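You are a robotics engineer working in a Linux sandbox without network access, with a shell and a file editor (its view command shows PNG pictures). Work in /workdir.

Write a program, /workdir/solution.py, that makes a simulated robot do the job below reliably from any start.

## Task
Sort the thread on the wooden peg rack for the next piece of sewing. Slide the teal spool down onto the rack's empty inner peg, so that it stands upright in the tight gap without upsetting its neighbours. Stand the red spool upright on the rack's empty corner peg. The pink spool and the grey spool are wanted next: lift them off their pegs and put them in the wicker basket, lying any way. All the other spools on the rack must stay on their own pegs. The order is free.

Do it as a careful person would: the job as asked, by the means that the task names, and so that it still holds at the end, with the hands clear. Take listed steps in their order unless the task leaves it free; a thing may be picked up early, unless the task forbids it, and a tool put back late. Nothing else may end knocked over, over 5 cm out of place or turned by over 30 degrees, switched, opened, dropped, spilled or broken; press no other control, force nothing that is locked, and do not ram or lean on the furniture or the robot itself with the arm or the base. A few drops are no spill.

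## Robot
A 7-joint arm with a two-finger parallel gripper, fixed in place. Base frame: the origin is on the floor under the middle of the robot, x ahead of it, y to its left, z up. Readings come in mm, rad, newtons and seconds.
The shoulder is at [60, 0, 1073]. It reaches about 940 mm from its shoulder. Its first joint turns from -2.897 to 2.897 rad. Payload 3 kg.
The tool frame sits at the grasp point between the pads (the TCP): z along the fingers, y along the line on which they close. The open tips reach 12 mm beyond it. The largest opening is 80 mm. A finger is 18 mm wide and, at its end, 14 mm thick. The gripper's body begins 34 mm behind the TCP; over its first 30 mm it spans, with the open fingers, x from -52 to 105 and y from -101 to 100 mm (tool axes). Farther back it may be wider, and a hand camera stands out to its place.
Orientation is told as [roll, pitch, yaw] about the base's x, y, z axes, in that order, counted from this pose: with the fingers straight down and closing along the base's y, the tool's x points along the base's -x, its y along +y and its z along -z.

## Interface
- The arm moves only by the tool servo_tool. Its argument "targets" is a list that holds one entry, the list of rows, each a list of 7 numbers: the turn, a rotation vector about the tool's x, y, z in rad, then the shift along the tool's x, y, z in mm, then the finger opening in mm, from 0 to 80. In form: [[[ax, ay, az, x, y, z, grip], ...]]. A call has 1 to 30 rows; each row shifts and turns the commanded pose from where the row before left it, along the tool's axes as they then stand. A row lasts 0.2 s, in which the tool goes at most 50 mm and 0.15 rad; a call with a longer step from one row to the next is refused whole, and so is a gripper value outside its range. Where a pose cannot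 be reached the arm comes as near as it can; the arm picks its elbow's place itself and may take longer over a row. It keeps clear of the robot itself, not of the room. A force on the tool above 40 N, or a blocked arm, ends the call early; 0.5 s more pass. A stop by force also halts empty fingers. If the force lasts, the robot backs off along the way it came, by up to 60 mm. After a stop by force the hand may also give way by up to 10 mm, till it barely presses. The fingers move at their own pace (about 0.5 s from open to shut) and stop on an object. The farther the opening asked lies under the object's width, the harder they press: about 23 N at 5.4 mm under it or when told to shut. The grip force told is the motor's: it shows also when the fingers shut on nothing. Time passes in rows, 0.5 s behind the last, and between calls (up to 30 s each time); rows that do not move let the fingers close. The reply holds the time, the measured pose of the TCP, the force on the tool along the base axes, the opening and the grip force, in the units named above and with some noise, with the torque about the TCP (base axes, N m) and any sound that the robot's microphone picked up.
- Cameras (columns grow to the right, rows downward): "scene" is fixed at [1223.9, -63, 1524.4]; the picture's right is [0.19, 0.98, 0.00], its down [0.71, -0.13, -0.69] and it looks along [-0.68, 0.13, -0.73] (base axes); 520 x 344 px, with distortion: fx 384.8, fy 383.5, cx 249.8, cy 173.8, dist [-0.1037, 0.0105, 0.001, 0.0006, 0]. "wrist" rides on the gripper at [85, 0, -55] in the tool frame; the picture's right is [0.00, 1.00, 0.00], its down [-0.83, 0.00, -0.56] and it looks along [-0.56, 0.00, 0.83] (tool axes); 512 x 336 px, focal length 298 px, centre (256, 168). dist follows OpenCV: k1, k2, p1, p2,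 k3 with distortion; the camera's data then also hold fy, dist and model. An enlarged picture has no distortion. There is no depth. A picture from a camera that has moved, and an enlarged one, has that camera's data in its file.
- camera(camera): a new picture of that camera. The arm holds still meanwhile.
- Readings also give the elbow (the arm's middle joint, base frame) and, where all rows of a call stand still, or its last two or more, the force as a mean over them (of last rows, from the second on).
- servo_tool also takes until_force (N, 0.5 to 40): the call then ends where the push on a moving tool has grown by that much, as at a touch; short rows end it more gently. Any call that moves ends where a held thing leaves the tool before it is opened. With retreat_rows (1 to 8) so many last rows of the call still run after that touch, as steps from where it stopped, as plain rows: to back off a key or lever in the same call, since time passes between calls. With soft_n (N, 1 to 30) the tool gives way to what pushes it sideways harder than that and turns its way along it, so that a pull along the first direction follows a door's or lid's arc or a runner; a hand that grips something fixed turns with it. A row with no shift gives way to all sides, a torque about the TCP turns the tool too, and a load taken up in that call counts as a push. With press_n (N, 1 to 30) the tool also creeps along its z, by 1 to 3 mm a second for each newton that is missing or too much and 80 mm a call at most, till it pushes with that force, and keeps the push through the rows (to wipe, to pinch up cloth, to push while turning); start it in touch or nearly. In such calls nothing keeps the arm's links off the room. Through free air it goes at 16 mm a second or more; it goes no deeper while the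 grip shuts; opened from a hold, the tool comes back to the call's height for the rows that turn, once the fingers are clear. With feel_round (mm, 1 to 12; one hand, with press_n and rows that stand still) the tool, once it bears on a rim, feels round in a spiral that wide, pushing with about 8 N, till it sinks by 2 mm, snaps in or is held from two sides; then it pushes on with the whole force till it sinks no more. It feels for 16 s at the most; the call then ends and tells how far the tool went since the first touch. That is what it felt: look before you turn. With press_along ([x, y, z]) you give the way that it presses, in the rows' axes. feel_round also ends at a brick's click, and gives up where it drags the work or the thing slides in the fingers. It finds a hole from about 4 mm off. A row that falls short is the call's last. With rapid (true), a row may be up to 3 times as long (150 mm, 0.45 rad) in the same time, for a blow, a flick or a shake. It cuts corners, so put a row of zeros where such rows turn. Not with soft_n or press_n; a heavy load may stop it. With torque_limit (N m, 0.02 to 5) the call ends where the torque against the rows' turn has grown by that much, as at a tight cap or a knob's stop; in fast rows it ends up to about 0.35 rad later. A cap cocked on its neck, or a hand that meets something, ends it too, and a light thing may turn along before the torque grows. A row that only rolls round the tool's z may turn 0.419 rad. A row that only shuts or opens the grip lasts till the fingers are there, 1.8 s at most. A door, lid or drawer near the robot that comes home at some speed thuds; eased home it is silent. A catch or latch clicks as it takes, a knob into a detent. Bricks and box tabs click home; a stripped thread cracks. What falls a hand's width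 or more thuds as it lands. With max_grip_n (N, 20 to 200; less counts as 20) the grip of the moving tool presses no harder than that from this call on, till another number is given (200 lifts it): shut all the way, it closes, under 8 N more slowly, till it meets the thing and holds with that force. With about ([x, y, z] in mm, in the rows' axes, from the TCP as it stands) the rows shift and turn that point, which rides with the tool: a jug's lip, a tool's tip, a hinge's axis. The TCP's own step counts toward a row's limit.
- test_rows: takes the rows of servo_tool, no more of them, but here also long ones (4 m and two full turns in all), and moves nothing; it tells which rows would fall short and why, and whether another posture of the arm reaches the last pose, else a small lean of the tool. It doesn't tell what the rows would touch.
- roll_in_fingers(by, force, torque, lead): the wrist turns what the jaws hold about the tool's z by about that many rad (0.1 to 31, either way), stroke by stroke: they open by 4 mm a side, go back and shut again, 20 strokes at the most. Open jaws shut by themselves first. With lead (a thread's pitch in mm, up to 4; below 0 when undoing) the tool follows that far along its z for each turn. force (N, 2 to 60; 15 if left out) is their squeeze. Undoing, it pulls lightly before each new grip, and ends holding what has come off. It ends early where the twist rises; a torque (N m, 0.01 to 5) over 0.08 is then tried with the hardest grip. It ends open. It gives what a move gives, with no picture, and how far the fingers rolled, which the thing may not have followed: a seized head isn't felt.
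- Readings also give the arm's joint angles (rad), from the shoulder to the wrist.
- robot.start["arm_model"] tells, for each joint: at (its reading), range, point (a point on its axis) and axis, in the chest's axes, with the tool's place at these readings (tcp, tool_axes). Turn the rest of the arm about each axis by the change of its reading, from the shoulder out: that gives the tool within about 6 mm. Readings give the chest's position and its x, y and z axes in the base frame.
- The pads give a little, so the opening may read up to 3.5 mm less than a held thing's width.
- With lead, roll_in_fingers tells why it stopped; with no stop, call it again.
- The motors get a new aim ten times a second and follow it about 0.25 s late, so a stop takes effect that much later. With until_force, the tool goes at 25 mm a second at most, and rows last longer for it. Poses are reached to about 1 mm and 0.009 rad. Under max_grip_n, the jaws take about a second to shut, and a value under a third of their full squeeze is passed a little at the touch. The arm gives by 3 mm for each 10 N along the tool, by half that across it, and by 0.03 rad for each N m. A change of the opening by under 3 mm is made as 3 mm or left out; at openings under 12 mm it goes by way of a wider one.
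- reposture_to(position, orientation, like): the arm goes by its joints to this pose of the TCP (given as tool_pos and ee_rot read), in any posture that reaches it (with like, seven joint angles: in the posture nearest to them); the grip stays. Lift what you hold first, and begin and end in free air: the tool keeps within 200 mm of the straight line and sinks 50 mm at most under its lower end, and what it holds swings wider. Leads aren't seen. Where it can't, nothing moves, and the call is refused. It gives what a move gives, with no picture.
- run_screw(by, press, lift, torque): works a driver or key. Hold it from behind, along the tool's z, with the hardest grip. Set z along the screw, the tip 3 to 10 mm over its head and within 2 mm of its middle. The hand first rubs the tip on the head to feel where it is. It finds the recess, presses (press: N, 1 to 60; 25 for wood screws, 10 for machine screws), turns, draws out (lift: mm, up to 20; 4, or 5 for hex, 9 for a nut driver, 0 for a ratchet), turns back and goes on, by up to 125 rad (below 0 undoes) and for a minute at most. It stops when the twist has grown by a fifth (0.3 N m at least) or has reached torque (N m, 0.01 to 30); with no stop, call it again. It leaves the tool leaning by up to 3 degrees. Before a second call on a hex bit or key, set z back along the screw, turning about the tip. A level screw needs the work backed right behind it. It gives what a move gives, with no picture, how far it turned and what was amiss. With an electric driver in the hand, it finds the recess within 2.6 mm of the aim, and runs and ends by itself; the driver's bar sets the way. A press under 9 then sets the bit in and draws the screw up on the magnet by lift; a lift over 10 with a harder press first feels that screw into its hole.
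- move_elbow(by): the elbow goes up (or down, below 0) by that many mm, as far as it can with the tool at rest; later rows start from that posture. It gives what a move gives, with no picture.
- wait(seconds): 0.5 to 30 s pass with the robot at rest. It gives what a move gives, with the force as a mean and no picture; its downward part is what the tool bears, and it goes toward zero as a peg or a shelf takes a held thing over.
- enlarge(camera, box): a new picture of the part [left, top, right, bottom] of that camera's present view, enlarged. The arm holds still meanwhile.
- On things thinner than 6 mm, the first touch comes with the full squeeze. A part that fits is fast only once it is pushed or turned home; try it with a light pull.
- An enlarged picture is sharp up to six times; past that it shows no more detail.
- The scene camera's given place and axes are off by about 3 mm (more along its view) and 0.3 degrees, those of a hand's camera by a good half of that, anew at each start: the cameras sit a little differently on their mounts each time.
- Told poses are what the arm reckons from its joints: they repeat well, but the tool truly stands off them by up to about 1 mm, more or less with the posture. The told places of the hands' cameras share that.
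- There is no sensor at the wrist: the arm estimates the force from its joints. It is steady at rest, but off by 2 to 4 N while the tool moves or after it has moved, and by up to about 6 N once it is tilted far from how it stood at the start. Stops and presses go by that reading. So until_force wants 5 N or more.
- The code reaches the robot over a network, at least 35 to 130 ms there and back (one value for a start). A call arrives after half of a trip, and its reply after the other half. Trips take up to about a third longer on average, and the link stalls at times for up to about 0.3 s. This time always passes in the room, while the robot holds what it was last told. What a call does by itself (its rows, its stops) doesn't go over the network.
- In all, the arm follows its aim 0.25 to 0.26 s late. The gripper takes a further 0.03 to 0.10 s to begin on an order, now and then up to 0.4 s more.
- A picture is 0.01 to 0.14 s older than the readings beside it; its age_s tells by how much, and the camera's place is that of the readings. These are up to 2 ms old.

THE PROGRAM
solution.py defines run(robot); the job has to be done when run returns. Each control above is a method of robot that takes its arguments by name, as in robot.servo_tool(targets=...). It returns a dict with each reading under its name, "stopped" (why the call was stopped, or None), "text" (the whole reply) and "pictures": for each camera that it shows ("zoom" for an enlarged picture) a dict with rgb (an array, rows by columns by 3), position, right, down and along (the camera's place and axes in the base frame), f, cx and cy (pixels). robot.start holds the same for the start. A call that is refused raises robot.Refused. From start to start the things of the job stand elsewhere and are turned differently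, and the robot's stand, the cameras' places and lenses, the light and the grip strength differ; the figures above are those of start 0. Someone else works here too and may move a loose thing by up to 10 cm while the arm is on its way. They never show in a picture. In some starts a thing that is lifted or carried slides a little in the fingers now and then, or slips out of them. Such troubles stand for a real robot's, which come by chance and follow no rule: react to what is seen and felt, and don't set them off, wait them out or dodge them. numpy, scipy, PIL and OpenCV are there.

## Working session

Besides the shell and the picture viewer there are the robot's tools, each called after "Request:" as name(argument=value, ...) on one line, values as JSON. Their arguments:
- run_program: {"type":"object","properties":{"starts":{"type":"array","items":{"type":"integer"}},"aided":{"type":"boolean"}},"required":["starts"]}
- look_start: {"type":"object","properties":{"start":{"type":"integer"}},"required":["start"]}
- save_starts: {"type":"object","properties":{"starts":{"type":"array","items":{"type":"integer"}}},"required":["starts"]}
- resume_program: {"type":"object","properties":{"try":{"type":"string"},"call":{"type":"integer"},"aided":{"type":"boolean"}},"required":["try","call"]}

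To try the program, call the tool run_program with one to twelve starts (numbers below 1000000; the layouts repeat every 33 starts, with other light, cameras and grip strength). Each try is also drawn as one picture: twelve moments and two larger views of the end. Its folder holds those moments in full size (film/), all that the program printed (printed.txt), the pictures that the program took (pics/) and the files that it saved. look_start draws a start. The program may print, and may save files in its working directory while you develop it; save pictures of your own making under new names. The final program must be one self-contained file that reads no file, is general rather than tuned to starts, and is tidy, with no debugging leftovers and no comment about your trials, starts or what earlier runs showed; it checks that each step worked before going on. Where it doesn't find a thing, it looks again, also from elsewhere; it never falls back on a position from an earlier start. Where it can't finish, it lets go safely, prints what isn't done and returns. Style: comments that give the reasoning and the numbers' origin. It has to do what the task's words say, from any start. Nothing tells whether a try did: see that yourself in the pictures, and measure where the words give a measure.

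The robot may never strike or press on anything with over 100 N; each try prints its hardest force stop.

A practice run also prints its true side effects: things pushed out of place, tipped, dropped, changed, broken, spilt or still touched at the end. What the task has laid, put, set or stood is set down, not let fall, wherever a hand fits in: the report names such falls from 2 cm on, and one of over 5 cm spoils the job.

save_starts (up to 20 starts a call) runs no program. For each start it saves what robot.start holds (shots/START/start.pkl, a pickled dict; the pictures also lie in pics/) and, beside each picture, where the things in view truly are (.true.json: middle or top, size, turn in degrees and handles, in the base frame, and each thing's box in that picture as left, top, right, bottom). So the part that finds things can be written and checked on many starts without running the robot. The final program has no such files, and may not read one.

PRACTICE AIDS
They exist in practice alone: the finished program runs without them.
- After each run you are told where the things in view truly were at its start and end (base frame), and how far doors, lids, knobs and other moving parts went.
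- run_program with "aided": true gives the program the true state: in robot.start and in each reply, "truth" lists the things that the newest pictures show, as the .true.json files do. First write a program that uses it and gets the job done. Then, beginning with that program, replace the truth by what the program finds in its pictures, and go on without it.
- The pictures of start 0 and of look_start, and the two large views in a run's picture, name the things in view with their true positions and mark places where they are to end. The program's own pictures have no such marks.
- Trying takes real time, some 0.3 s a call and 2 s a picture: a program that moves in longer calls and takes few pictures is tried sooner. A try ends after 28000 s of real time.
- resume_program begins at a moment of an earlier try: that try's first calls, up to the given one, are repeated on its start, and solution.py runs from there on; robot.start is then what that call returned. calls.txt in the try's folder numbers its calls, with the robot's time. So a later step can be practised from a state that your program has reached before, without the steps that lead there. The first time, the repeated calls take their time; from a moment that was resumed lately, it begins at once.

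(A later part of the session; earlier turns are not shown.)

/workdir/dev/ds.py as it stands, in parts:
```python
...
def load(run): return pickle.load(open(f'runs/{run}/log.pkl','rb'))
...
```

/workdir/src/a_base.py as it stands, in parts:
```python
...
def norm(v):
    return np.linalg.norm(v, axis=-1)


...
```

Request:
run_program(starts=[26,27,28,29,30,31,32], aided=true)

```text
start 26: the program ran to its end; ended at 253 s after 154 calls; force stops 0; side effects: none; picture: runs/022_start26/film.png
truly, at the start (base frame, mm): thread spool middle [867.0, -41.0, 774.0], turned 68.0 degrees; front free rack peg top [740.0, 62.0, 764.0], turned -45.0 degrees; thread spool middle [721.0, -42.0, 774.0], turned -161.0 degrees; back free rack peg top [688.0, 179.0, 764.0], turned -45.0 degrees; thread spool middle [655.0, 147.0, 788.0], turned -165.0 degrees; sewing basket middle [321.0, 362.0, 800.0], turned 132.0 degrees; thread spool middle [797.0, 5.0, 788.0], turned 35.0 degrees; thread spool middle [712.0, 90.0, 788.0], turned -85.0 degrees; thread spool middle [769.0, 34.0, 788.0], turned -5.0 degrees; thread spool middle [346.0, 317.0, 782.0], turned 42.0 degrees; thread spool middle [319.0, 387.0, 782.0], turned 89.0 degrees; thread spool middle [684.0, 118.0, 788.0], turned -125.0 degrees; thread spool middle [716.0, 151.0, 788.0], turned -5.0 degrees; tailors chalk middle [630.0, 371.0, 753.0], turned -20.0 degrees; thread spool middle [745.0, 123.0, 788.0], turned 35.0 degrees; thread rack middle [742.0, 92.0, 776.0], turned -45.0 degrees
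truly, at the end (base frame, mm): thread spool middle [741.0, 62.0, 788.0], turned 88.0 degrees; thread spool middle [688.0, 180.0, 788.0], turned -110.0 degrees; thread spool middle [404.0, 313.0, 782.0], turned 175.0 degrees; sewing basket middle [321.0, 362.0, 800.0], turned 132.0 degrees; thread spool middle [278.0, 339.0, 782.0], turned 81.0 degrees; thread spool middle [712.0, 90.0, 788.0], turned -85.0 degrees; thread spool middle [769.0, 34.0, 788.0], turned -5.0 degrees; thread spool middle [319.0, 387.0, 782.0], turned 89.0 degrees; thread spool middle [346.0, 317.0, 782.0], turned 42.0 degrees; stubby screwdriver middle [408.0, 564.0, 766.0], turned 127.0 degrees; lint brush middle [448.0, 598.0, 753.0], turned -31.0 degrees; tailors chalk middle [630.0, 371.0, 753.0], turned -20.0 degrees; accessory tray middle [509.0, 672.0, 756.0], turned -42.0 degrees; empty bobbin middle [617.0, 566.0, 760.0], turned 48.0 degrees; blind hem foot middle [523.0, 662.0, 756.0], turned -41.0 degrees; empty bobbin middle [642.0, 538.0, 760.0], turned 79.0 degrees
truly, parts that move: length dial turns from 0 (shut) to 220 (open) degrees: 110 at the start, 110 to 110 on the way, 110 at the end; speed pedal turns from 0 (shut) to 8 (open) degrees: -0 at the start, -0 to -0 on the way, -0 at the end
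the pink spool slipped out of the fingers; looking again
All four spools are in their places.

start 27: the program ran to its end; ended at 228 s after 145 calls; force stops 0; side effects: none; picture: runs/022_start27/film.png
truly, at the start (base frame, mm): thread spool middle [471.0, 492.0, 774.0], turned -82.0 degrees; front free rack peg top [430.0, 567.0, 764.0], turned 0.0 degrees; thread spool middle [401.0, 446.0, 774.0], turned -105.0 degrees; back free rack peg top [310.0, 613.0, 764.0], turned 0.0 degrees; thread spool middle [310.0, 567.0, 788.0], turned -120.0 degrees; sewing basket middle [20.0, 530.0, 800.0], turned 0.0 degrees; thread spool middle [510.0, 567.0, 788.0], turned 80.0 degrees; thread spool middle [390.0, 567.0, 788.0], turned -40.0 degrees; thread spool middle [470.0, 567.0, 788.0], turned 40.0 degrees; thread spool middle [350.0, 567.0, 788.0], turned -80.0 degrees
truly, at the end (base frame, mm): thread spool middle [430.0, 567.0, 788.0], turned -131.0 degrees; front free rack peg top [430.0, 566.0, 764.0], turned 1.0 degrees; thread spool middle [309.0, 610.0, 788.0], turned -55.0 degrees; back free rack peg top [309.0, 611.0, 764.0], turned 1.0 degrees; thread spool middle [30.0, 578.0, 782.0], turned 16.0 degrees; sewing basket middle [20.0, 530.0, 800.0], turned 0.0 degrees; thread spool middle [-11.0, 484.0, 782.0], turned 128.0 degrees; thread spool middle [390.0, 566.0, 788.0], turned -40.0 degrees; thread spool middle [470.0, 567.0, 788.0], turned 40.0 degrees; thread spool middle [-30.0, 542.0, 782.0], turned -90.0 degrees; thread spool middle [40.0, 515.0, 782.0], turned -43.0 degrees; stubby screwdriver middle [-160.0, 688.0, 766.0], turned 172.0 degrees; tailors chalk middle [134.0, 708.0, 753.0], turned 25.0 degrees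; lint brush middle [-156.0, 740.0, 753.0], turned 14.0 degrees; thread spool middle [350.0, 565.0, 788.0], turned -80.0 degrees; thread spool middle [348.0, 610.0, 788.0], turned 40.0 degrees
truly, parts that move: speed pedal turns from 0 (shut) to 8 (open) degrees: -0 at the start, -0 to -0 on the way, -0 at the end
All four spools are in their places.

start 28: the program ran to its end; ended at 459 s after 284 calls; force stops 0; side effects: none; picture: runs/022_start28/film.png
truly, at the start (base frame, mm): thread spool middle [730.0, -68.0, 774.0], turned 10.0 degrees; front free rack peg top [740.0, 132.0, 764.0], turned -45.0 degrees; thread spool middle [593.0, 172.0, 774.0], turned -99.0 degrees; back free rack peg top [688.0, 250.0, 764.0], turned -45.0 degrees; thread spool middle [655.0, 217.0, 788.0], turned -165.0 degrees; sewing basket middle [369.0, 413.0, 800.0], turned 145.0 degrees; thread spool middle [797.0, 76.0, 788.0], turned 35.0 degrees; thread spool middle [712.0, 161.0, 788.0], turned -85.0 degrees; thread spool middle [769.0, 104.0, 788.0], turned -5.0 degrees; thread spool middle [403.0, 374.0, 782.0], turned 55.0 degrees
truly, at the end (base frame, mm): thread spool middle [740.0, 133.0, 788.0], turned -39.0 degrees; thread spool middle [688.0, 251.0, 788.0], turned 100.0 degrees; thread spool middle [333.0, 380.0, 782.0], turned -180.0 degrees; sewing basket middle [369.0, 413.0, 800.0], turned 145.0 degrees; thread spool middle [414.0, 441.0, 782.0], turned -106.0 degrees; thread spool middle [712.0, 161.0, 788.0], turned -85.0 degrees; thread spool middle [770.0, 106.0, 788.0], turned -5.0 degrees; thread spool middle [361.0, 437.0, 782.0], turned 102.0 degrees; thread spool middle [403.0, 374.0, 782.0], turned 55.0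 degrees; stubby screwdriver middle [409.0, 635.0, 766.0], turned 127.0 degrees; tailors chalk middle [630.0, 442.0, 753.0], turned -20.0 degrees; lint brush middle [448.0, 669.0, 753.0], turned -31.0 degrees; empty bobbin middle [617.0, 637.0, 760.0], turned 48.0 degrees; empty bobbin middle [642.0, 608.0, 760.0], turned 79.0 degrees; bobbin middle [667.0, 579.0, 760.0], turned 110.0 degrees; straight stitch foot middle [543.0, 706.0, 756.0], turned -56.0 degrees
truly, parts that move: carrying handle turns from 0 (shut) to 90 (open) degrees: 0 at the start, 0 to 0 on the way, 0 at the end; speed pedal turns from 0 (shut) to 8 (open) degrees: -0 at the start, -0 to -0 on the way, -0 at the end
the red spool slipped out of the fingers; looking again
the hand met something on its way to the red spool; looking again
All four spools are in their places.

start 29: the program ran to its end; ended at 260 s after 171 calls; force stops 0; side effects: none; picture: runs/022_start29/film.png
truly, at the start (base frame, mm): thread spool middle [824.0, 26.0, 774.0], turned 30.0 degrees; front free rack peg top [670.0, 132.0, 764.0], turned -45.0 degrees; thread spool middle [417.0, 177.0, 774.0], turned -91.0 degrees; back free rack peg top [617.0, 250.0, 764.0], turned -45.0 degrees; thread spool middle [585.0, 217.0, 788.0], turned -165.0 degrees; sewing basket middle [353.0, 396.0, 800.0], turned -45.0 degrees; thread spool middle [726.0, 76.0, 788.0], turned 35.0 degrees; thread spool middle [641.0, 161.0, 788.0], turned -85.0 degrees; thread spool middle [698.0, 104.0, 788.0], turned -5.0 degrees; thread spool middle [613.0, 189.0, 788.0], turned -125.0 degrees; thread spool middle [646.0, 222.0, 788.0], turned -5.0 degrees; thread spool middle [357.0, 371.0, 782.0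], turned -88.0 degrees; thread spool middle [674.0, 193.0, 788.0], turned 35.0 degrees; thread spool middle [702.0, 165.0, 788.0], turned 75.0 degrees; thread rack middle [672.0, 163.0, 776.0], turned -45.0 degrees; thread spool middle [327.0, 440.0, 782.0], turned -135.0 degrees
truly, at the end (base frame, mm): thread spool middle [390.0, 429.0, 782.0], turned -17.0 degrees; sewing basket middle [353.0, 396.0, 800.0], turned -45.0 degrees; thread spool middle [301.0, 384.0, 782.0], turned -15.0 degrees; thread spool middle [327.0, 440.0, 782.0], turned -135.0 degrees; thread spool middle [357.0, 371.0, 782.0], turned -88.0 degrees; stubby screwdriver middle [338.0, 635.0, 766.0], turned 127.0 degrees; tailors chalk middle [560.0, 442.0, 753.0], turned -20.0 degrees; lint brush middle [377.0, 669.0, 753.0], turned -31.0 degrees; empty bobbin middle [571.0, 608.0, 760.0], turned 79.0 degrees; empty bobbin middle [546.0, 637.0, 760.0], turned 48.0 degrees; bobbin middle [596.0, 580.0, 760.0], turned 110.0 degrees; straight stitch foot middle [472.0, 706.0, 756.0], turned -56.0 degrees; bobbin tray middle [583.0, 619.0, 754.0], turned -49.0 degrees; bobbin middle [594.0, 629.0, 760.0], turned -14.0 degrees; bobbin middle [569.0, 658.0, 760.0], turned -45.0 degrees; bobbin middle [619.0, 600.0, 760.0], turned 17.0 degrees
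truly, parts that move: speed pedal turns from 0 (shut) to 8 (open) degrees: -0 at the start, -0 to -0 on the way, -0 at the end
the pink spool slipped out of the fingers; looking again
All four spools are in their places.

start 30: the program ran to its end; ended at 216 s after 147 calls; force stops 0; side effects: none; picture: runs/022_start30/film.png
truly, at the start (base frame, mm): thread spool middle [536.0, 478.0, 774.0], turned 7.0 degrees; thread spool middle [368.0, 474.0, 774.0], turned -175.0 degrees; back free rack peg top [310.0, 613.0, 764.0], turned 0.0 degrees; thread spool middle [310.0, 567.0, 788.0], turned -120.0 degrees; sewing basket middle [81.0, 534.0, 800.0], turned 177.0 degrees; thread spool middle [510.0, 567.0, 788.0], turned 80.0 degrees; thread spool middle [390.0, 567.0, 788.0], turned -40.0 degrees; thread spool middle [470.0, 567.0, 788.0], turned 40.0 degrees
truly, at the end (base frame, mm): thread spool middle [431.0, 567.0, 788.0], turned 138.0 degrees; thread spool middle [311.0, 613.0, 788.0], turned -45.0 degrees; back free rack peg top [310.0, 613.0, 764.0], turned 0.0 degrees; thread spool middle [68.0, 486.0, 782.0], turned -64.0 degrees; sewing basket middle [81.0, 534.0, 800.0], turned 177.0 degrees; thread spool middle [103.0, 584.0, 782.0], turned -53.0 degrees; thread spool middle [390.0, 567.0, 788.0], turned -40.0 degrees; thread spool middle [470.0, 567.0, 788.0], turned 40.0 degrees; thread spool middle [62.0, 550.0, 782.0], turned 134.0 degrees; thread spool middle [130.0, 520.0, 782.0], turned 87.0 degrees; tailors chalk middle [134.0, 708.0, 753.0], turned 25.0 degrees; thread spool middle [350.0, 567.0, 788.0], turned -80.0 degrees; thread spool middle [350.0, 613.0, 788.0], turned 40.0 degrees; speed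 pedal middle [280.0, 779.0, 779.0], turned to -0.0 degrees (shut 0.0, open 8.0); bobbin middle [62.0, 831.0, 760.0], turned 155.0 degrees; thread spool middle [390.0, 613.0, 788.0], turned 80.0 degrees
truly, parts that move: speed pedal turns from 0 (shut) to 8 (open) degrees: -0 at the start, -0 to -0 on the way, -0 at the end
All four spools are in their places.

start 31: the program ran to its end; ended at 227 s after 148 calls; force stops 0; side effects: none; picture: runs/022_start31/film.png
truly, at the start (base frame, mm): thread spool middle [583.0, 467.0, 774.0], turned -23.0 degrees; thread spool middle [245.0, 569.0, 774.0], turned 129.0 degrees; back free rack peg top [310.0, 613.0, 764.0], turned 0.0 degrees; thread spool middle [310.0, 567.0, 788.0], turned -120.0 degrees; sewing basket middle [20.0, 530.0, 800.0], turned 0.0 degrees; thread spool middle [510.0, 567.0, 788.0], turned 80.0 degrees; thread spool middle [390.0, 567.0, 788.0], turned -40.0 degrees; thread spool middle [470.0, 567.0, 788.0], turned 40.0 degrees
truly, at the end (base frame, mm): thread spool middle [431.0, 567.0, 788.0], turned -73.0 degrees; thread spool middle [310.0, 613.0, 788.0], turned 89.0 degrees; thread spool middle [33.0, 576.0, 782.0], turned 111.0 degrees; sewing basket middle [20.0, 530.0, 800.0], turned 0.0 degrees; thread spool middle [-9.0, 484.0, 782.0], turned 129.0 degrees; thread spool middle [390.0, 567.0, 788.0], turned -40.0 degrees; thread spool middle [470.0, 567.0, 788.0], turned 40.0 degrees; thread spool middle [-30.0, 542.0, 782.0], turned -90.0 degrees; thread spool middle [40.0, 515.0, 782.0], turned -43.0 degrees; stubby screwdriver middle [-160.0, 688.0, 766.0], turned 172.0 degrees; tailors chalk middle [134.0, 708.0, 753.0], turned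 25.0 degrees; lint brush middle [-156.0, 740.0, 753.0], turned 14.0 degrees; empty bobbin middle [24.0, 834.0, 760.0], turned 124.0 degrees; empty bobbin middle [-14.0, 837.0, 760.0], turned 93.0 degrees; bobbin middle [62.0, 831.0, 760.0], turned 155.0 degrees; straight stitch foot middle [-115.0, 833.0, 756.0], turned -11.0 degrees
truly, parts that move: speed pedal turns from 0 (shut) to 8 (open) degrees: -0 at the start, -0 to -0 on the way, -0 at the end
All four spools are in their places.

start 32: the program ran to its end; ended at 226 s after 148 calls; force stops 0; side effects: none; picture: runs/022_start32/film.png
truly, at the start (base frame, mm): thread spool middle [761.0, -82.0, 774.0], turned -139.0 degrees; front free rack peg top [634.0, 97.0, 764.0], turned -45.0 degrees; thread spool middle [494.0, 228.0, 774.0], turned 0.0 degrees; back free rack peg top [582.0, 214.0, 764.0], turned -45.0 degrees; thread spool middle [549.0, 182.0, 788.0], turned -165.0 degrees; sewing basket middle [318.0, 361.0, 800.0], turned -45.0 degrees; thread spool middle [691.0, 40.0, 788.0], turned 35.0 degrees; thread spool middle [606.0, 125.0, 788.0], turned -85.0 degrees; thread spool middle [663.0, 69.0, 788.0], turned -5.0 degrees; thread spool middle [578.0, 153.0, 788.0], turned -125.0 degrees; thread spool middle [639.0, 158.0, 788.0], turned 35.0 degrees; thread spool middle [667.0, 129.0, 788.0], turned 75.0 degrees; thread spool middle [610.0, 186.0, 788.0], turned -5.0 degrees; thread spool middle [695.0, 101.0, 788.0], turned 115.0 degrees; thread spool middle [723.0, 73.0, 788.0], turned 155.0 degrees; thread rack middle [636.0, 127.0, 776.0], turned -45.0 degrees
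truly, at the end (base frame, mm): thread spool middle [635.0, 97.0, 788.0], turned -129.0 degrees; front free rack peg top [634.0, 97.0, 764.0], turned -45.0 degrees; thread spool middle [582.0, 215.0, 788.0], turned -40.0 degrees; back free rack peg top [582.0, 214.0, 764.0], turned -45.0 degrees; thread spool middle [360.0, 384.0, 782.0], turned -35.0 degrees; sewing basket middle [318.0, 361.0, 800.0], turned -45.0 degrees; thread spool middle [265.0, 347.0, 782.0], turned -16.0 degrees; thread spool middle [606.0, 125.0, 788.0], turned -85.0 degrees; thread spool middle [663.0, 69.0, 788.0], turned -5.0 degrees; thread spool middle [322.0, 336.0, 782.0], turned -88.0 degrees; thread spool middle [291.0, 404.0, 782.0], turned -135.0 degrees; stubby screwdriver middle [303.0, 600.0, 766.0], turned 127.0 degrees; tailors chalk middle [524.0, 406.0, 753.0], turned -20.0 degrees; lint brush middle [342.0, 633.0, 753.0], turned -31.0 degrees; empty bobbin middle [536.0, 573.0, 760.0], turned 79.0 degrees; empty bobbin middle [511.0, 602.0, 760.0], turned 48.0 degrees
truly, parts that move: speed pedal turns from 0 (shut) to 8 (open) degrees: -0 at the start, -0 to -0 on the way, -0 at the end
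All four spools are in their places.
```

```bash
cd /workdir; python3 dev/summ.py runs/022*; cat dev/summ.py; grep -n "SETBACK" runs/022_start28/notes.txt; awk 'NR>=85 && NR<=190' runs/022_start28/notes.txt | cut -c1-210
```

```text
022_start26 F3 | teal ins | red ins | pink !slipped out of the fin | grey low
022_start27 F4 | teal ins | red ins | pink low | grey low
022_start28 F5 | teal ins | red !slipped out of the fin | red low !the hand met something | red low | red low | red ins | pink low | grey low
022_start29 F3 | teal ins | red ins | pink !slipped out of the fin | pink low | grey low
022_start30 F4 | teal ins | red ins | pink low | grey low
022_start31 F3 | teal ins | red ins | pink low | grey low
022_start32 F4 | teal ins | red ins | pink low | grey low
import sys,re,pickle,numpy as np,glob
for run in sys.argv[1:]:
    N=open(run+'/notes.txt').read().split('\n'); M=pickle.load(open(run+'/moves.pkl','rb'))
    out=[]
    for l in N:
        if l.startswith('pick') and 'SETBACK' not in l: out.append('| '+l.split()[1])
        elif l.startswith('refit_rack'): out.append('ins')
        elif l.startswith('lower') and 'SETBACK' not in l: out.append('low')
        elif 'SETBACK' in l and not l.startswith(('put_on_peg SETBACK the %s' % 'x','sort')):
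            s='!'+re.sub(r'the \w+ spool ','',l.split('SETBACK ')[1])[:22]
            if not out or out[-1]!=s: out.append(s)
        elif l.startswith('inspect') and l.split('->')[1].strip().startswith('None'): out.append('?')
        elif l.startswith('locate') and 'False' in l: out.append('LOST')
        elif 'test would' in l and (not out or out[-1]!='t'): out.append('t')
        elif l.startswith('read_hand'):
            v=[np.array(re.findall(r'-?\d+\.?\d*',x),float) for x in l.split('->')]
            d=np.linalg.norm(v[0][:3]-v[1][:3]); a=np.linalg.norm(v[0][3:6]-v[1][3:6])
            if d>2.5 or a>0.04 or d==0: out.append('slid(%.0f,%.2f)'%(d,a))
    F=max(np.linalg.norm(m['force']) for m in M)
    print(run[5:],'F%.0f'%F,' '.join(out))
95:carry SETBACK the red spool slipped out of the fingers
96:put_on_peg SETBACK the red spool slipped out of the fingers
172:pick SETBACK the hand met something on its way to the red spool
recheck red -> None 
  #63 mv sort/move_spool/pick/travel/follow/send 87.8 [594.9, 172.6, 816.7] F [-0.2, 0.0, 1.1] g 49.7 0.1 
  #64 PIC 25 sort/move_spool/pick/recheck/look
recheck red -> None 
  #65 mv sort/move_spool/pick/shift/send 88.7 [593.5, 171.6, 816.4] F [0.2, -0.2, 1.4] g 49.7 0.2 
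  #66 mv ort/move_spool/pick/feel_down/shift/send 90.5 [593.9, 171.8, 793.3] F [-0.2, -0.6, 0.0] g 49.7 0.1 
  #67 mv sort/move_spool/pick/jaws/send 91.5 [593.9, 171.8, 793.3] F [-0.1, -0.5, -0.1] g 23.0 43.7 
pick red -> None 
  #69 mv /move_spool/put_on_peg/carry/follow/send 98.5 [682.4, 251.7, 865.8] F [-0.9, -0.4, -0.3] g 11.3 0.0 
  #70 mv /move_spool/put_on_peg/carry/follow/send 99.0 [683.1, 251.1, 867.1] F [-0.9, -0.9, -1.1] g 0.0 33.7 stopped in row 1: the held thing left the tool; the commanded pose is 
carry SETBACK the red spool slipped out of the fingers
put_on_peg SETBACK the red spool slipped out of the fingers
  #71 mv sort/clear_off/let_go/jaws/send 100.0 [683.0, 250.9, 866.8] F [-0.8, -0.4, -0.8] g 8.1 0.1 
  #72 mv sort/clear_off/let_go/shift/send 102.0 [683.0, 251.0, 927.2] F [0.1, -0.9, -0.8] g 8.1 0.1 
  #73 mv sort/clear_off/shift/send 102.7 [683.2, 251.0, 940.2] F [-0.1, -1.2, -0.8] g 8.1 0.1 
  #74 mv w_basket/sight_basket/travel/follow/send 105.9 [364.1, 405.5, 1087.7] F [0.5, -3.0, 0.6] g 8.1 0.0 
  #75 PIC 26 sort/follow_basket/sight_basket/look
fit_basket [368.54, 416.97, 2.51] -> [370.66, 412.08, 2.53] 
  #76 mv ollow_rack/sight_rack/travel/follow/send 109.7 [670.5, 88.9, 1007.0] F [-1.5, 0.1, 0.4] g 8.1 0.0 
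  #77 PIC 27 sort/follow_rack/sight_rack/look
  #79 mv ocate/inspect/look_at/travel/follow/send 112.4 [672.3, 240.6, 883.0] F [0.0, -0.4, -0.1] g 8.1 0.0 
  #80 PIC 28 sort/locate/inspect/look_at/look
spot_spools red [157.3800048828125, 141.82000732421875, 122.30999755859375] -> ((0.78, S([684.2 321.3 758.9] [0.986, 0.169, 0.003]))) 
  #82 mv ocate/inspect/look_at/travel/follow/send 119.0 [713.0, 326.3, 843.0] F [0.0, -1.0, -0.3] g 8.1 0.0 
  #83 PIC 29 sort/locate/inspect/look_at/look
  #84 PIC 30 sort/locate/inspect/zoom/look
  #86 mv ocate/inspect/look_at/travel/follow/send 126.1 [654.9, 316.7, 939.5] F [0.2, 0.3, 0.0] g 8.1 0.1 
  #87 mv ocate/inspect/look_at/travel/follow/send 127.2 [654.7, 315.7, 842.8] F [0.0, -0.2, 0.3] g 8.1 0.1 
  #88 PIC 31 sort/locate/inspect/look_at/look
  #89 PIC 32 sort/locate/inspect/zoom/look
    fit (S([683.3 319.5 761.1] [0.984, 0.175, -0.011]), 0.73)
    fit (S([681.9 319.4 759.9] [0.984, 0.176, -0.016]), 0.66)
print_on_end S([681.9 319.4 759.9] [0.984, 0.176, -0.016]) 1 -> 0.06 
    fit (S([684.4 319.7 760.3] [0.984, 0.178, 0.003]), 0.76)
print_on_end S([684.4 319.7 760.3] [0.984, 0.178, 0.003]) -1 -> 0.37 
inspect red S([683.1 251.5 788. ] [0.0, 0.0, 1.0]) -> S([683.3 319.5 761.1] [-0.984, -0.175, 0.011]) 
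locate red -> True 
  #91 mv sort/move_spool/pick/travel/follow/send 136.2 [684.0, 313.8, 868.7] F [1.0, -0.5, 0.1] g 74.0 0.1 
  #92 PIC 33 sort/move_spool/pick/recheck/look
    fit (S([683.5 319.7 760.8] [-0.979, -0.2, 0.046]), 0.68)
recheck red -> None 
  #93 mv sort/move_spool/pick/travel/follow/send 137.4 [684.7, 314.1, 804.6] F [-0.4, 0.2, 0.2] g 74.0 0.0 
  #94 PIC 34 sort/move_spool/pick/recheck/look
    fit (S([681.9 320.9 759.3] [-0.983, -0.182, 0.004]), 0.68)
recheck red -> None 
  #95 mv sort/move_spool/pick/shift/send 138.4 [682.9, 314.4, 804.8] F [-0.4, -1.1, 0.1] g 74.0 0.0 
  #96 mv ort/move_spool/pick/feel_down/shift/send 140.4 [682.6, 314.4, 779.9] F [-0.5, -0.3, 0.4] g 74.0 0.0 
  #97 mv sort/move_spool/pick/jaws/send 141.8 [682.6, 314.4, 779.8] F [-0.3, -0.1, 0.1] g 47.0 43.8 
pick red -> None 3.9s
  #99 mv ove_spool/put_on_table/carry/follow/send 147.1 [631.6, 323.3, 801.8] F [1.5, -0.4, -2.0] g 47.0 43.7 
carry red 20.00 -> None 2.1s
  #100 mv /put_on_table/lower/feel_down/shift/send 149.2 [631.4, 322.3, 779.3] F [-1.2, -1.3, 1.5] g 47.0 43.6 stopped in row 8: the force on the tool changed by as much as was aske
  #101 mv pool/put_on_table/lower/let_go/jaws/send 150.5 [631.4, 322.3, 779.2] F [-0.5, -1.3, 0.2] g 55.1 0.1 
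  #102 mv ool/put_on_table/lower/let_go/shift/send 152.5 [631.2, 322.5, 839.5] F [0.6, -0.4, -0.8] g 55.1 0.1 
lower red -> None 
  #103 mv w_basket/sight_basket/travel/follow/send 157.1 [364.2, 405.6, 1086.8] F [0.7, -2.3, 0.5] g 55.1 0.1 
  #104 PIC 35 sort/follow_basket/sight_basket/look
fit_basket [368.65, 416.75, 2.51] -> [369.41, 413.58, 2.52] 
  #105 mv ollow_rack/sight_rack/travel/follow/send 161.0 [669.9, 89.9, 1007.5] F [-0.2, -0.7, 0.6] g 55.1 0.0 
  #106 PIC 36 sort/follow_rack/sight_rack/look
  #108 mv ocate/inspect/look_at/travel/follow/send 164.5 [613.8, 313.3, 857.1] F [0.4, -0.1, -0.2] g 55.1 0.0 
  #109 PIC 37 sort/locate/inspect/look_at/look
spot_spools red [157.3800048828125, 141.82000732421875, 122.30999755859375] -> ((0.75, S([628.8 325.5 759.6] [0.338, 0.941, -0.002]))) 
  #111 mv ocate/inspect/look_at/travel/follow/send 171.6 [654.7, 341.3, 876.3] F [0.7, -0.2, 0.0] g 55.1 0.2 
  #112 mv ocate/inspect/look_at/travel/follow/send 172.4 [654.6, 340.8, 844.0] F [0.8, -1.2, 0.9] g 55.1 0.0 
  #113 PIC 38 sort/locate/inspect/look_at/look
  #114 PIC 39 sort/locate/inspect/zoom/look
  #116 mv ocate/inspect/look_at/travel/follow/send 178.8 [618.6, 297.0, 842.9] F [0.2, -0.8, 0.5] g 55.1 0.1 
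  #117 PIC 40 sort/locate/inspect/look_at/look
  #118 PIC 41 sort/locate/inspect/zoom/look
    fit (S([628.1 324.7 761.2] [0.342, 0.939, -0.016]), 0.74)
    fit (S([626.9 324.3 760.5] [0.326, 0.945, -0.016]), 0.77)
print_on_end S([626.9 324.3 760.5] [0.326, 0.945, -0.016]) 1 -> 0.03 
    fit (S([628.7 325.8 760.2] [0.342, 0.94, 0.008]), 0.74)
print_on_end S([628.7 325.8 760.2] [0.342, 0.94, 0.008]) -1 -> 0.38 
inspect red S([625.2 324.6 762.3] [-0.341, -0.94, 0.011]) -> S([628.1 324.7 761.2] [-0.342, -0.939, 0.016]) 
locate red -> True 
  #120 mv sort/move_spool/pick/travel/follow/send 185.4 [622.5, 309.8, 860.3] F [0.7, -0.8, -0.6] g 50.2 0.1 
  #121 PIC 42 sort/move_spool/pick/recheck/look
    fit (S([628.  325.2 760.6] [-0.343, -0.939, 0.026]), 0.76)
recheck red -> None 
  #122 mv sort/move_spool/pick/travel/follow/send 186.7 [622.6, 310.0, 793.2] F [0.9, -0.4, -1.0] g 50.2 0.0 
  #123 PIC 43 sort/move_spool/pick/recheck/look
    fit (S([629.1 327.8 760.5] [-0.337, -0.941, -0.019]), 0.35)
recheck red -> None 
  #124 mv sort/move_spool/pick/shift/send 187.7 [624.0, 312.4, 793.0] F [0.0, -0.6, -1.0] g 50.2 0.0 
  #125 mv ort/move_spool/pick/feel_down/shift/send 189.6 [624.4, 312.6, 774.3] F [1.3, -0.7, -1.0] g 50.2 0.1 stopped in row 6: the force on the tool changed by as much as was aske
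pick SETBACK the hand met something on its way to the red spool
  #126 mv sort/clear_off/shift/send 192.0 [624.4, 311.5, 939.5] F [0.7, -0.3, -1.3] g 50.2 0.1 
  #127 mv w_basket/sight_basket/travel/follow/send 194.8 [364.9, 404.7, 1088.6] F [0.0, -1.6, -1.4] g 50.2 0.0 
  #128 PIC 44 sort/follow_basket/sight_basket/look
fit_basket [368.42, 412.69, 2.51] -> [370.84, 412.75, 2.52] 
  #129 mv ollow_rack/sight_rack/travel/follow/send 198.6 [670.5, 89.5, 1006.8] F [-0.7, -0.3, -0.6] g 50.2 0.0 
  #130 PIC 45 sort/follow_rack/sight_rack/look
  #132 mv ocate/inspect/look_at/travel/follow/send 201.9 [617.4, 316.9, 856.5] F [0.1, -1.2, 0.9] g 50.2 0.2 
  #133 PIC 46 sort/locate/inspect/look_at/look
spot_spools red [157.3800048828125, 141.82000732421875, 122.30999755859375] -> ((0.76, S([628.8 325.3 759.1] [0.345, 0.939, -0.009]))) 
  #135 mv ocate/inspect/look_at/travel/follow/send 209.0 [651.6, 344.5, 907.0] F [0.2, -1.2, -0.2] g 50.2 0.0 
  #136 mv ocate/inspect/look_at/travel/follow/send 210.1 [651.5, 344.3, 842.3] F [-0.5, -0.7, 0.5] g 50.2 0.1 
  #137 PIC 47 sort/locate/inspect/look_at/look
  #138 PIC 48 sort/locate/inspect/zoom/look
  #140 mv ocate/inspect/look_at/travel/follow/send 216.8 [618.9, 296.9, 843.4] F [0.8, -1.1, -0.2] g 50.2 0.1 
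  #141 PIC 49 sort/locate/inspect/look_at/look
  #142 PIC 50 sort/locate/inspect/zoom/look
    fit (S([627.9 324.5 761.2] [0.345, 0.939, -0.018]), 0.74)
    fit (S([627.5 324.3 760.9] [0.34, 0.94, 0.001]), 0.75)
```

```bash
cd /workdir; awk 'NR>=190 && NR<=290' runs/022_start28/notes.txt | grep -v "PIC\|follow_\|sight_\|look_at" | cut -c1-200; python3 - <<'P'
import pickle,numpy as np
L=pickle.load(open('runs/022_start28/log.pkl','rb'))
for i in (42,43,46):
    e=L[i]; print(i,e['tag'],e['p'],np.round(e['R'][:,2],2),np.round(e['R'][:,0],2))
    for t in e['truth']:
        m=np.array(t.get('middle',t.get('top')))
        if np.linalg.norm(m[:2]-(628,325))<90: print('   ',t)
P
python3 dev/show.py 2 1 'recheck' runs/022_start28 >/dev/null; cat dev/show.py
```

```text
    fit (S([627.5 324.3 760.9] [0.34, 0.94, 0.001]), 0.75)
print_on_end S([627.5 324.3 760.9] [0.34, 0.94, 0.001]) 1 -> 0.03 
    fit (S([628.3 325.6 760.3] [0.343, 0.939, 0.007]), 0.75)
print_on_end S([628.3 325.6 760.3] [0.343, 0.939, 0.007]) -1 -> 0.38 
inspect red S([629.1 327.8 761.2] [-0.342, -0.939, 0.016]) -> S([627.9 324.5 761.2] [-0.345, -0.939, 0.018]) 
locate red -> True 
  #144 mv sort/move_spool/pick/travel/follow/send 225.4 [627.3, 325.2, 870.2] F [0.5, -0.6, 0.3] g 74.0 0.1 
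    fit (S([627.8 325.6 760.7] [-0.321, -0.946, 0.044]), 0.65)
recheck red -> None 
  #146 mv sort/move_spool/pick/travel/follow/send 226.6 [627.8, 325.6, 805.0] F [-0.6, -0.4, 0.6] g 74.0 0.1 
    fit (S([627.2 324.  760.5] [-0.339, -0.941, 0.024]), 0.61)
recheck red -> None 
  #148 mv sort/move_spool/pick/shift/send 227.6 [626.6, 323.5, 804.7] F [-0.1, 0.6, -0.4] g 74.0 0.1 
  #149 mv ort/move_spool/pick/feel_down/shift/send 229.6 [626.6, 323.5, 779.7] F [0.0, -0.6, 0.4] g 74.0 0.1 
  #150 mv sort/move_spool/pick/jaws/send 231.1 [626.6, 323.4, 779.7] F [-0.2, -0.5, -0.1] g 47.2 43.3 
pick red -> None 3.8s
  #152 mv ove_spool/put_on_table/carry/follow/send 235.8 [599.8, 324.8, 800.8] F [0.0, 0.4, -0.8] g 47.2 44.0 
carry red 20.00 -> None 2.4s
  #153 mv /put_on_table/lower/feel_down/shift/send 237.8 [599.9, 324.2, 779.4] F [-0.9, -1.9, 1.3] g 47.2 44.4 stopped in row 7: the force on the tool changed by as much as was aske
  #154 mv pool/put_on_table/lower/let_go/jaws/send 238.7 [599.9, 324.2, 779.4] F [-0.5, -1.4, 0.4] g 55.1 0.1 
  #155 mv ool/put_on_table/lower/let_go/shift/send 240.7 [599.6, 324.4, 839.8] F [-0.1, -0.5, -0.8] g 55.1 0.1 
lower red -> None 
fit_basket [367.76, 413.17, 2.51] -> [370.38, 412.85, 2.53] 
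spot_spools red [157.3800048828125, 141.82000732421875, 122.30999755859375] -> ((0.72, S([601.6 326.1 759.6] [0.005, 1.0, -0.004]))) 
    fit (S([600.8 325.  761.5] [0.005, 1.0, -0.011]), 0.75)
    fit (S([600.2 324.9 761.1] [-0.002, 1.0, -0.01]), 0.76)
    fit (S([600.9 326.1 760.4] [0.004, 1.0, 0.006]), 0.78)
print_on_end S([600.9 326.1 760.4] [0.004, 1.0, 0.006]) -1 -> 0.38 
inspect red S([600.1 324.1 762.5] [-0.005, -1.0, 0.021]) -> S([600.8 325.  761.5] [-0.005, -1.0, 0.011]) 
locate red -> True 
  #173 mv sort/move_spool/pick/travel/follow/send 273.6 [601.0, 308.8, 860.1] F [1.3, -0.2, -0.3] g 50.2 0.0 
    fit (S([600.7 325.2 760.7] [-0.005, -1.0, 0.027]), 0.77)
recheck red -> None 
  #175 mv sort/move_spool/pick/travel/follow/send 274.8 [600.5, 309.8, 793.6] F [1.0, 0.3, 0.1] g 50.2 0.0 
    fit (S([600.6 328.8 760.8] [0.01, -1.0, -0.022]), 0.29)
recheck red -> None 
  #177 mv sort/move_spool/pick/shift/send 275.8 [600.7, 312.1, 793.4] F [0.0, -0.9, -0.7] g 50.2 0.0 
  #178 mv ort/move_spool/pick/feel_down/shift/send 277.5 [600.0, 312.9, 769.3] F [1.5, 0.5, 0.6] g 50.2 0.1 
  #179 mv sort/move_spool/pick/jaws/send 278.5 [600.5, 312.6, 769.5] F [1.8, -0.8, -0.7] g 21.6 43.8 
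pick red -> None 3.8s
  #181 mv ove_spool/put_on_table/carry/follow/send 286.0 [583.2, 322.1, 823.8] F [2.5, -2.6, -0.1] g 21.6 43.7 
carry red 20.00 -> None 1.5s
  #182 mv /put_on_table/lower/feel_down/shift/send 289.0 [584.1, 322.2, 786.4] F [2.2, -2.6, 1.7] g 21.6 44.0 stopped in row 11: the force on the tool changed by as much as was ask
  #183 mv pool/put_on_table/lower/let_go/jaws/send 290.0 [582.5, 322.2, 786.9] F [1.4, -2.3, 1.7] g 29.7 0.0 
  #184 mv ool/put_on_table/lower/let_go/shift/send 292.0 [583.1, 321.4, 846.1] F [2.2, -4.1, -0.6] g 29.7 0.1 
lower red -> None 
fit_basket [370.13, 415.32, 2.51] -> [369.05, 413.42, 2.52] 
    fit (S([577.4 326.  773.5] [0.002, -0.004, 1.0]), 0.81)
print_on_end S([577.4 326.  773.5] [0.002, -0.004, 1.0]) 1 -> 0.39 
inspect red S([576.9 324.8 774.1] [-0.006, 0.005, 1.0]) -> S([577.3 325.8 774. ] [0.0, 0.0, 1.0]) 
locate red -> True 
  #194 mv sort/move_spool/pick/travel/follow/send 308.5 [577.2, 326.1, 883.8] F [0.6, -1.3, 0.3] g 49.7 0.0 
recheck red -> None 
  #196 mv sort/move_spool/pick/travel/follow/send 309.6 [576.0, 326.5, 816.6] F [1.1, -0.3, -0.2] g 49.7 0.2 
recheck red -> None 
  #198 mv sort/move_spool/pick/shift/send 310.5 [576.6, 325.8, 816.4] F [0.3, -0.6, 0.3] g 49.7 0.1 
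  #199 mv ort/move_spool/pick/feel_down/shift/send 312.3 [576.5, 325.8, 793.9] F [0.0, 0.6, 0.7] g 49.7 0.0 
  #200 mv sort/move_spool/pick/jaws/send 313.2 [576.0, 325.9, 793.8] F [0.1, -0.1, -0.1] g 23.0 43.7 
pick red -> None 
  #202 mv /move_spool/put_on_peg/carry/follow/send 319.2 [689.9, 249.6, 874.8] F [0.7, -0.5, 0.0] g 23.2 44.1 
carry red 68.00 -> None 
    fit (S([690.8 249.8 855.6] [0.01, -0.014, 1.0]), 0.70)
read_hand red S([ 0.5 -0.  19.8] [-0.011, -0.0, -1.0]) -> S([ 0.3 -1.  19.2] [-0.006, -0.006, -1.0]) 
refit_rack [743.53, 162.74, -0.79] -> [743.55, 162.83, -0.79] 
  #205 mv sort/move_spool/put_on_peg/shift/send 321.1 [688.7, 249.7, 850.7] F [-0.1, -0.1, -0.1] g 23.2 43.9 
  #206 mv ve_spool/put_on_peg/feel_down/shift/send 324.4 [688.5, 250.1, 807.7] F [0.8, -2.5, 1.9] g 23.2 43.5 stopped in row 13: the force on the tool changed by as much as was ask
  #207 mv t/move_spool/put_on_peg/let_go/jaws/send 325.7 [688.5, 250.2, 807.7] F [1.1, -2.3, 1.0] g 31.1 0.1 
  #208 mv /move_spool/put_on_peg/let_go/shift/send 327.7 [687.9, 250.3, 867.8] F [-0.6, -0.9, -0.6] g 31.1 0.1 
put_on_peg red -> None 
fit_basket [371.66, 413.68, 2.51] -> [369.07, 414.01, 2.53] 
42 move_spool/pick/recheck/look [622.5 309.8 860.3] [ 0.17  0.47 -0.87] [-0.3  -0.81 -0.5 ]
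import pickle,sys,cv2,numpy as np,re
# usage: show.py cols scale regex run...
cols=int(sys.argv[1]); sc=float(sys.argv[2]); pat=sys.argv[3]
ims=[]
for run in sys.argv[4:]:
    for i,e in enumerate(pickle.load(open(f'runs/{run}/log.pkl','rb'))):
        if 'pic' in e and re.search(pat,'%d:%s'%(i,e['tag'])):
            im=e['pic']['rgb'][:,:,::-1]
            k=min(520/im.shape[1],344/im.shape[0]); im=cv2.resize(im,None,fx=k,fy=k,interpolation=cv2.INTER_AREA)
            o=np.zeros((346,522,3),np.uint8); o[:im.shape[0],:im.shape[1]]=im[:346,:522]
            o=cv2.resize(o,None,fx=sc,fy=sc,interpolation=cv2.INTER_AREA)
            cv2.putText(o,'%s %d %s'%(run[-3:],i,e['tag']),(3,14),0,0.45,(0,255,255),1); ims.append(o)
print(len(ims))
while len(ims)%cols: ims.append(ims[0]*0)
cv2.imwrite('dev/t.png',np.vstack([np.hstack(ims[i:i+cols]) for i in range(0,len(ims),cols)]))Traceback (most recent call last):
  File "<stdin>", line 7, in <module>
IndexError: too many indices for array: array is 0-dimensional, but 1 were indexed
Traceback (most recent call last):
  File "/workdir/dev/show.py", line 6, in <module>
    for i,e in enumerate(pickle.load(open(f'runs/{run}/log.pkl','rb'))):
                                     ~~~~^^^^^^^^^^^^^^^^^^^^^^^^^^^^
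FileNotFoundError: [Errno 2] No such file or directory: 'runs/runs/022_start28/log.pkl'
```

```bash
cd /workdir; python3 dev/show.py 2 1 '^(42|43|45|46):' 022_start28; python3 - <<'P'
import pickle,numpy as np
L=pickle.load(open('runs/022_start28/log.pkl','rb'))
for i in (42,43,46):
    e=L[i]; print(i,e['tag'],e['p'],np.round(e['R'][:,2],2),np.round(e['R'][:,0],2))
    for t in e['truth']:
        s=str(t)
        if 'spool' in s and ('62' in s[:120]): print('   ',s[:300])
P
```

```text
4
42 move_spool/pick/recheck/look [622.5 309.8 860.3] [ 0.17  0.47 -0.87] [-0.3  -0.81 -0.5 ]
    {'name': 'thread spool', 'centre': [627.0, 325.0, 761.0], 'size': [24.0, 24.0, 48.0], 'yaw': -20.0, 'tilt': 90, 'foot_top_z': [745.0, 777.0]}
43 move_spool/pick/recheck/look [622.6 310.  793.2] [ 0.17  0.47 -0.87] [-0.29 -0.82 -0.5 ]
    {'name': 'thread spool', 'centre': [627.0, 325.0, 761.0], 'size': [24.0, 24.0, 48.0], 'yaw': -20.0, 'tilt': 90, 'foot_top_z': [745.0, 777.0]}
46 locate/inspect/look_at/look [617.4 316.9 856.5] [-0. -0. -1.] [-0.71 -0.71  0.  ]
    {'name': 'thread spool', 'centre': [627.0, 325.0, 761.0], 'size': [24.0, 24.0, 48.0], 'yaw': -20.0, 'tilt': 90, 'foot_top_z': [745.0, 777.0]}
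```

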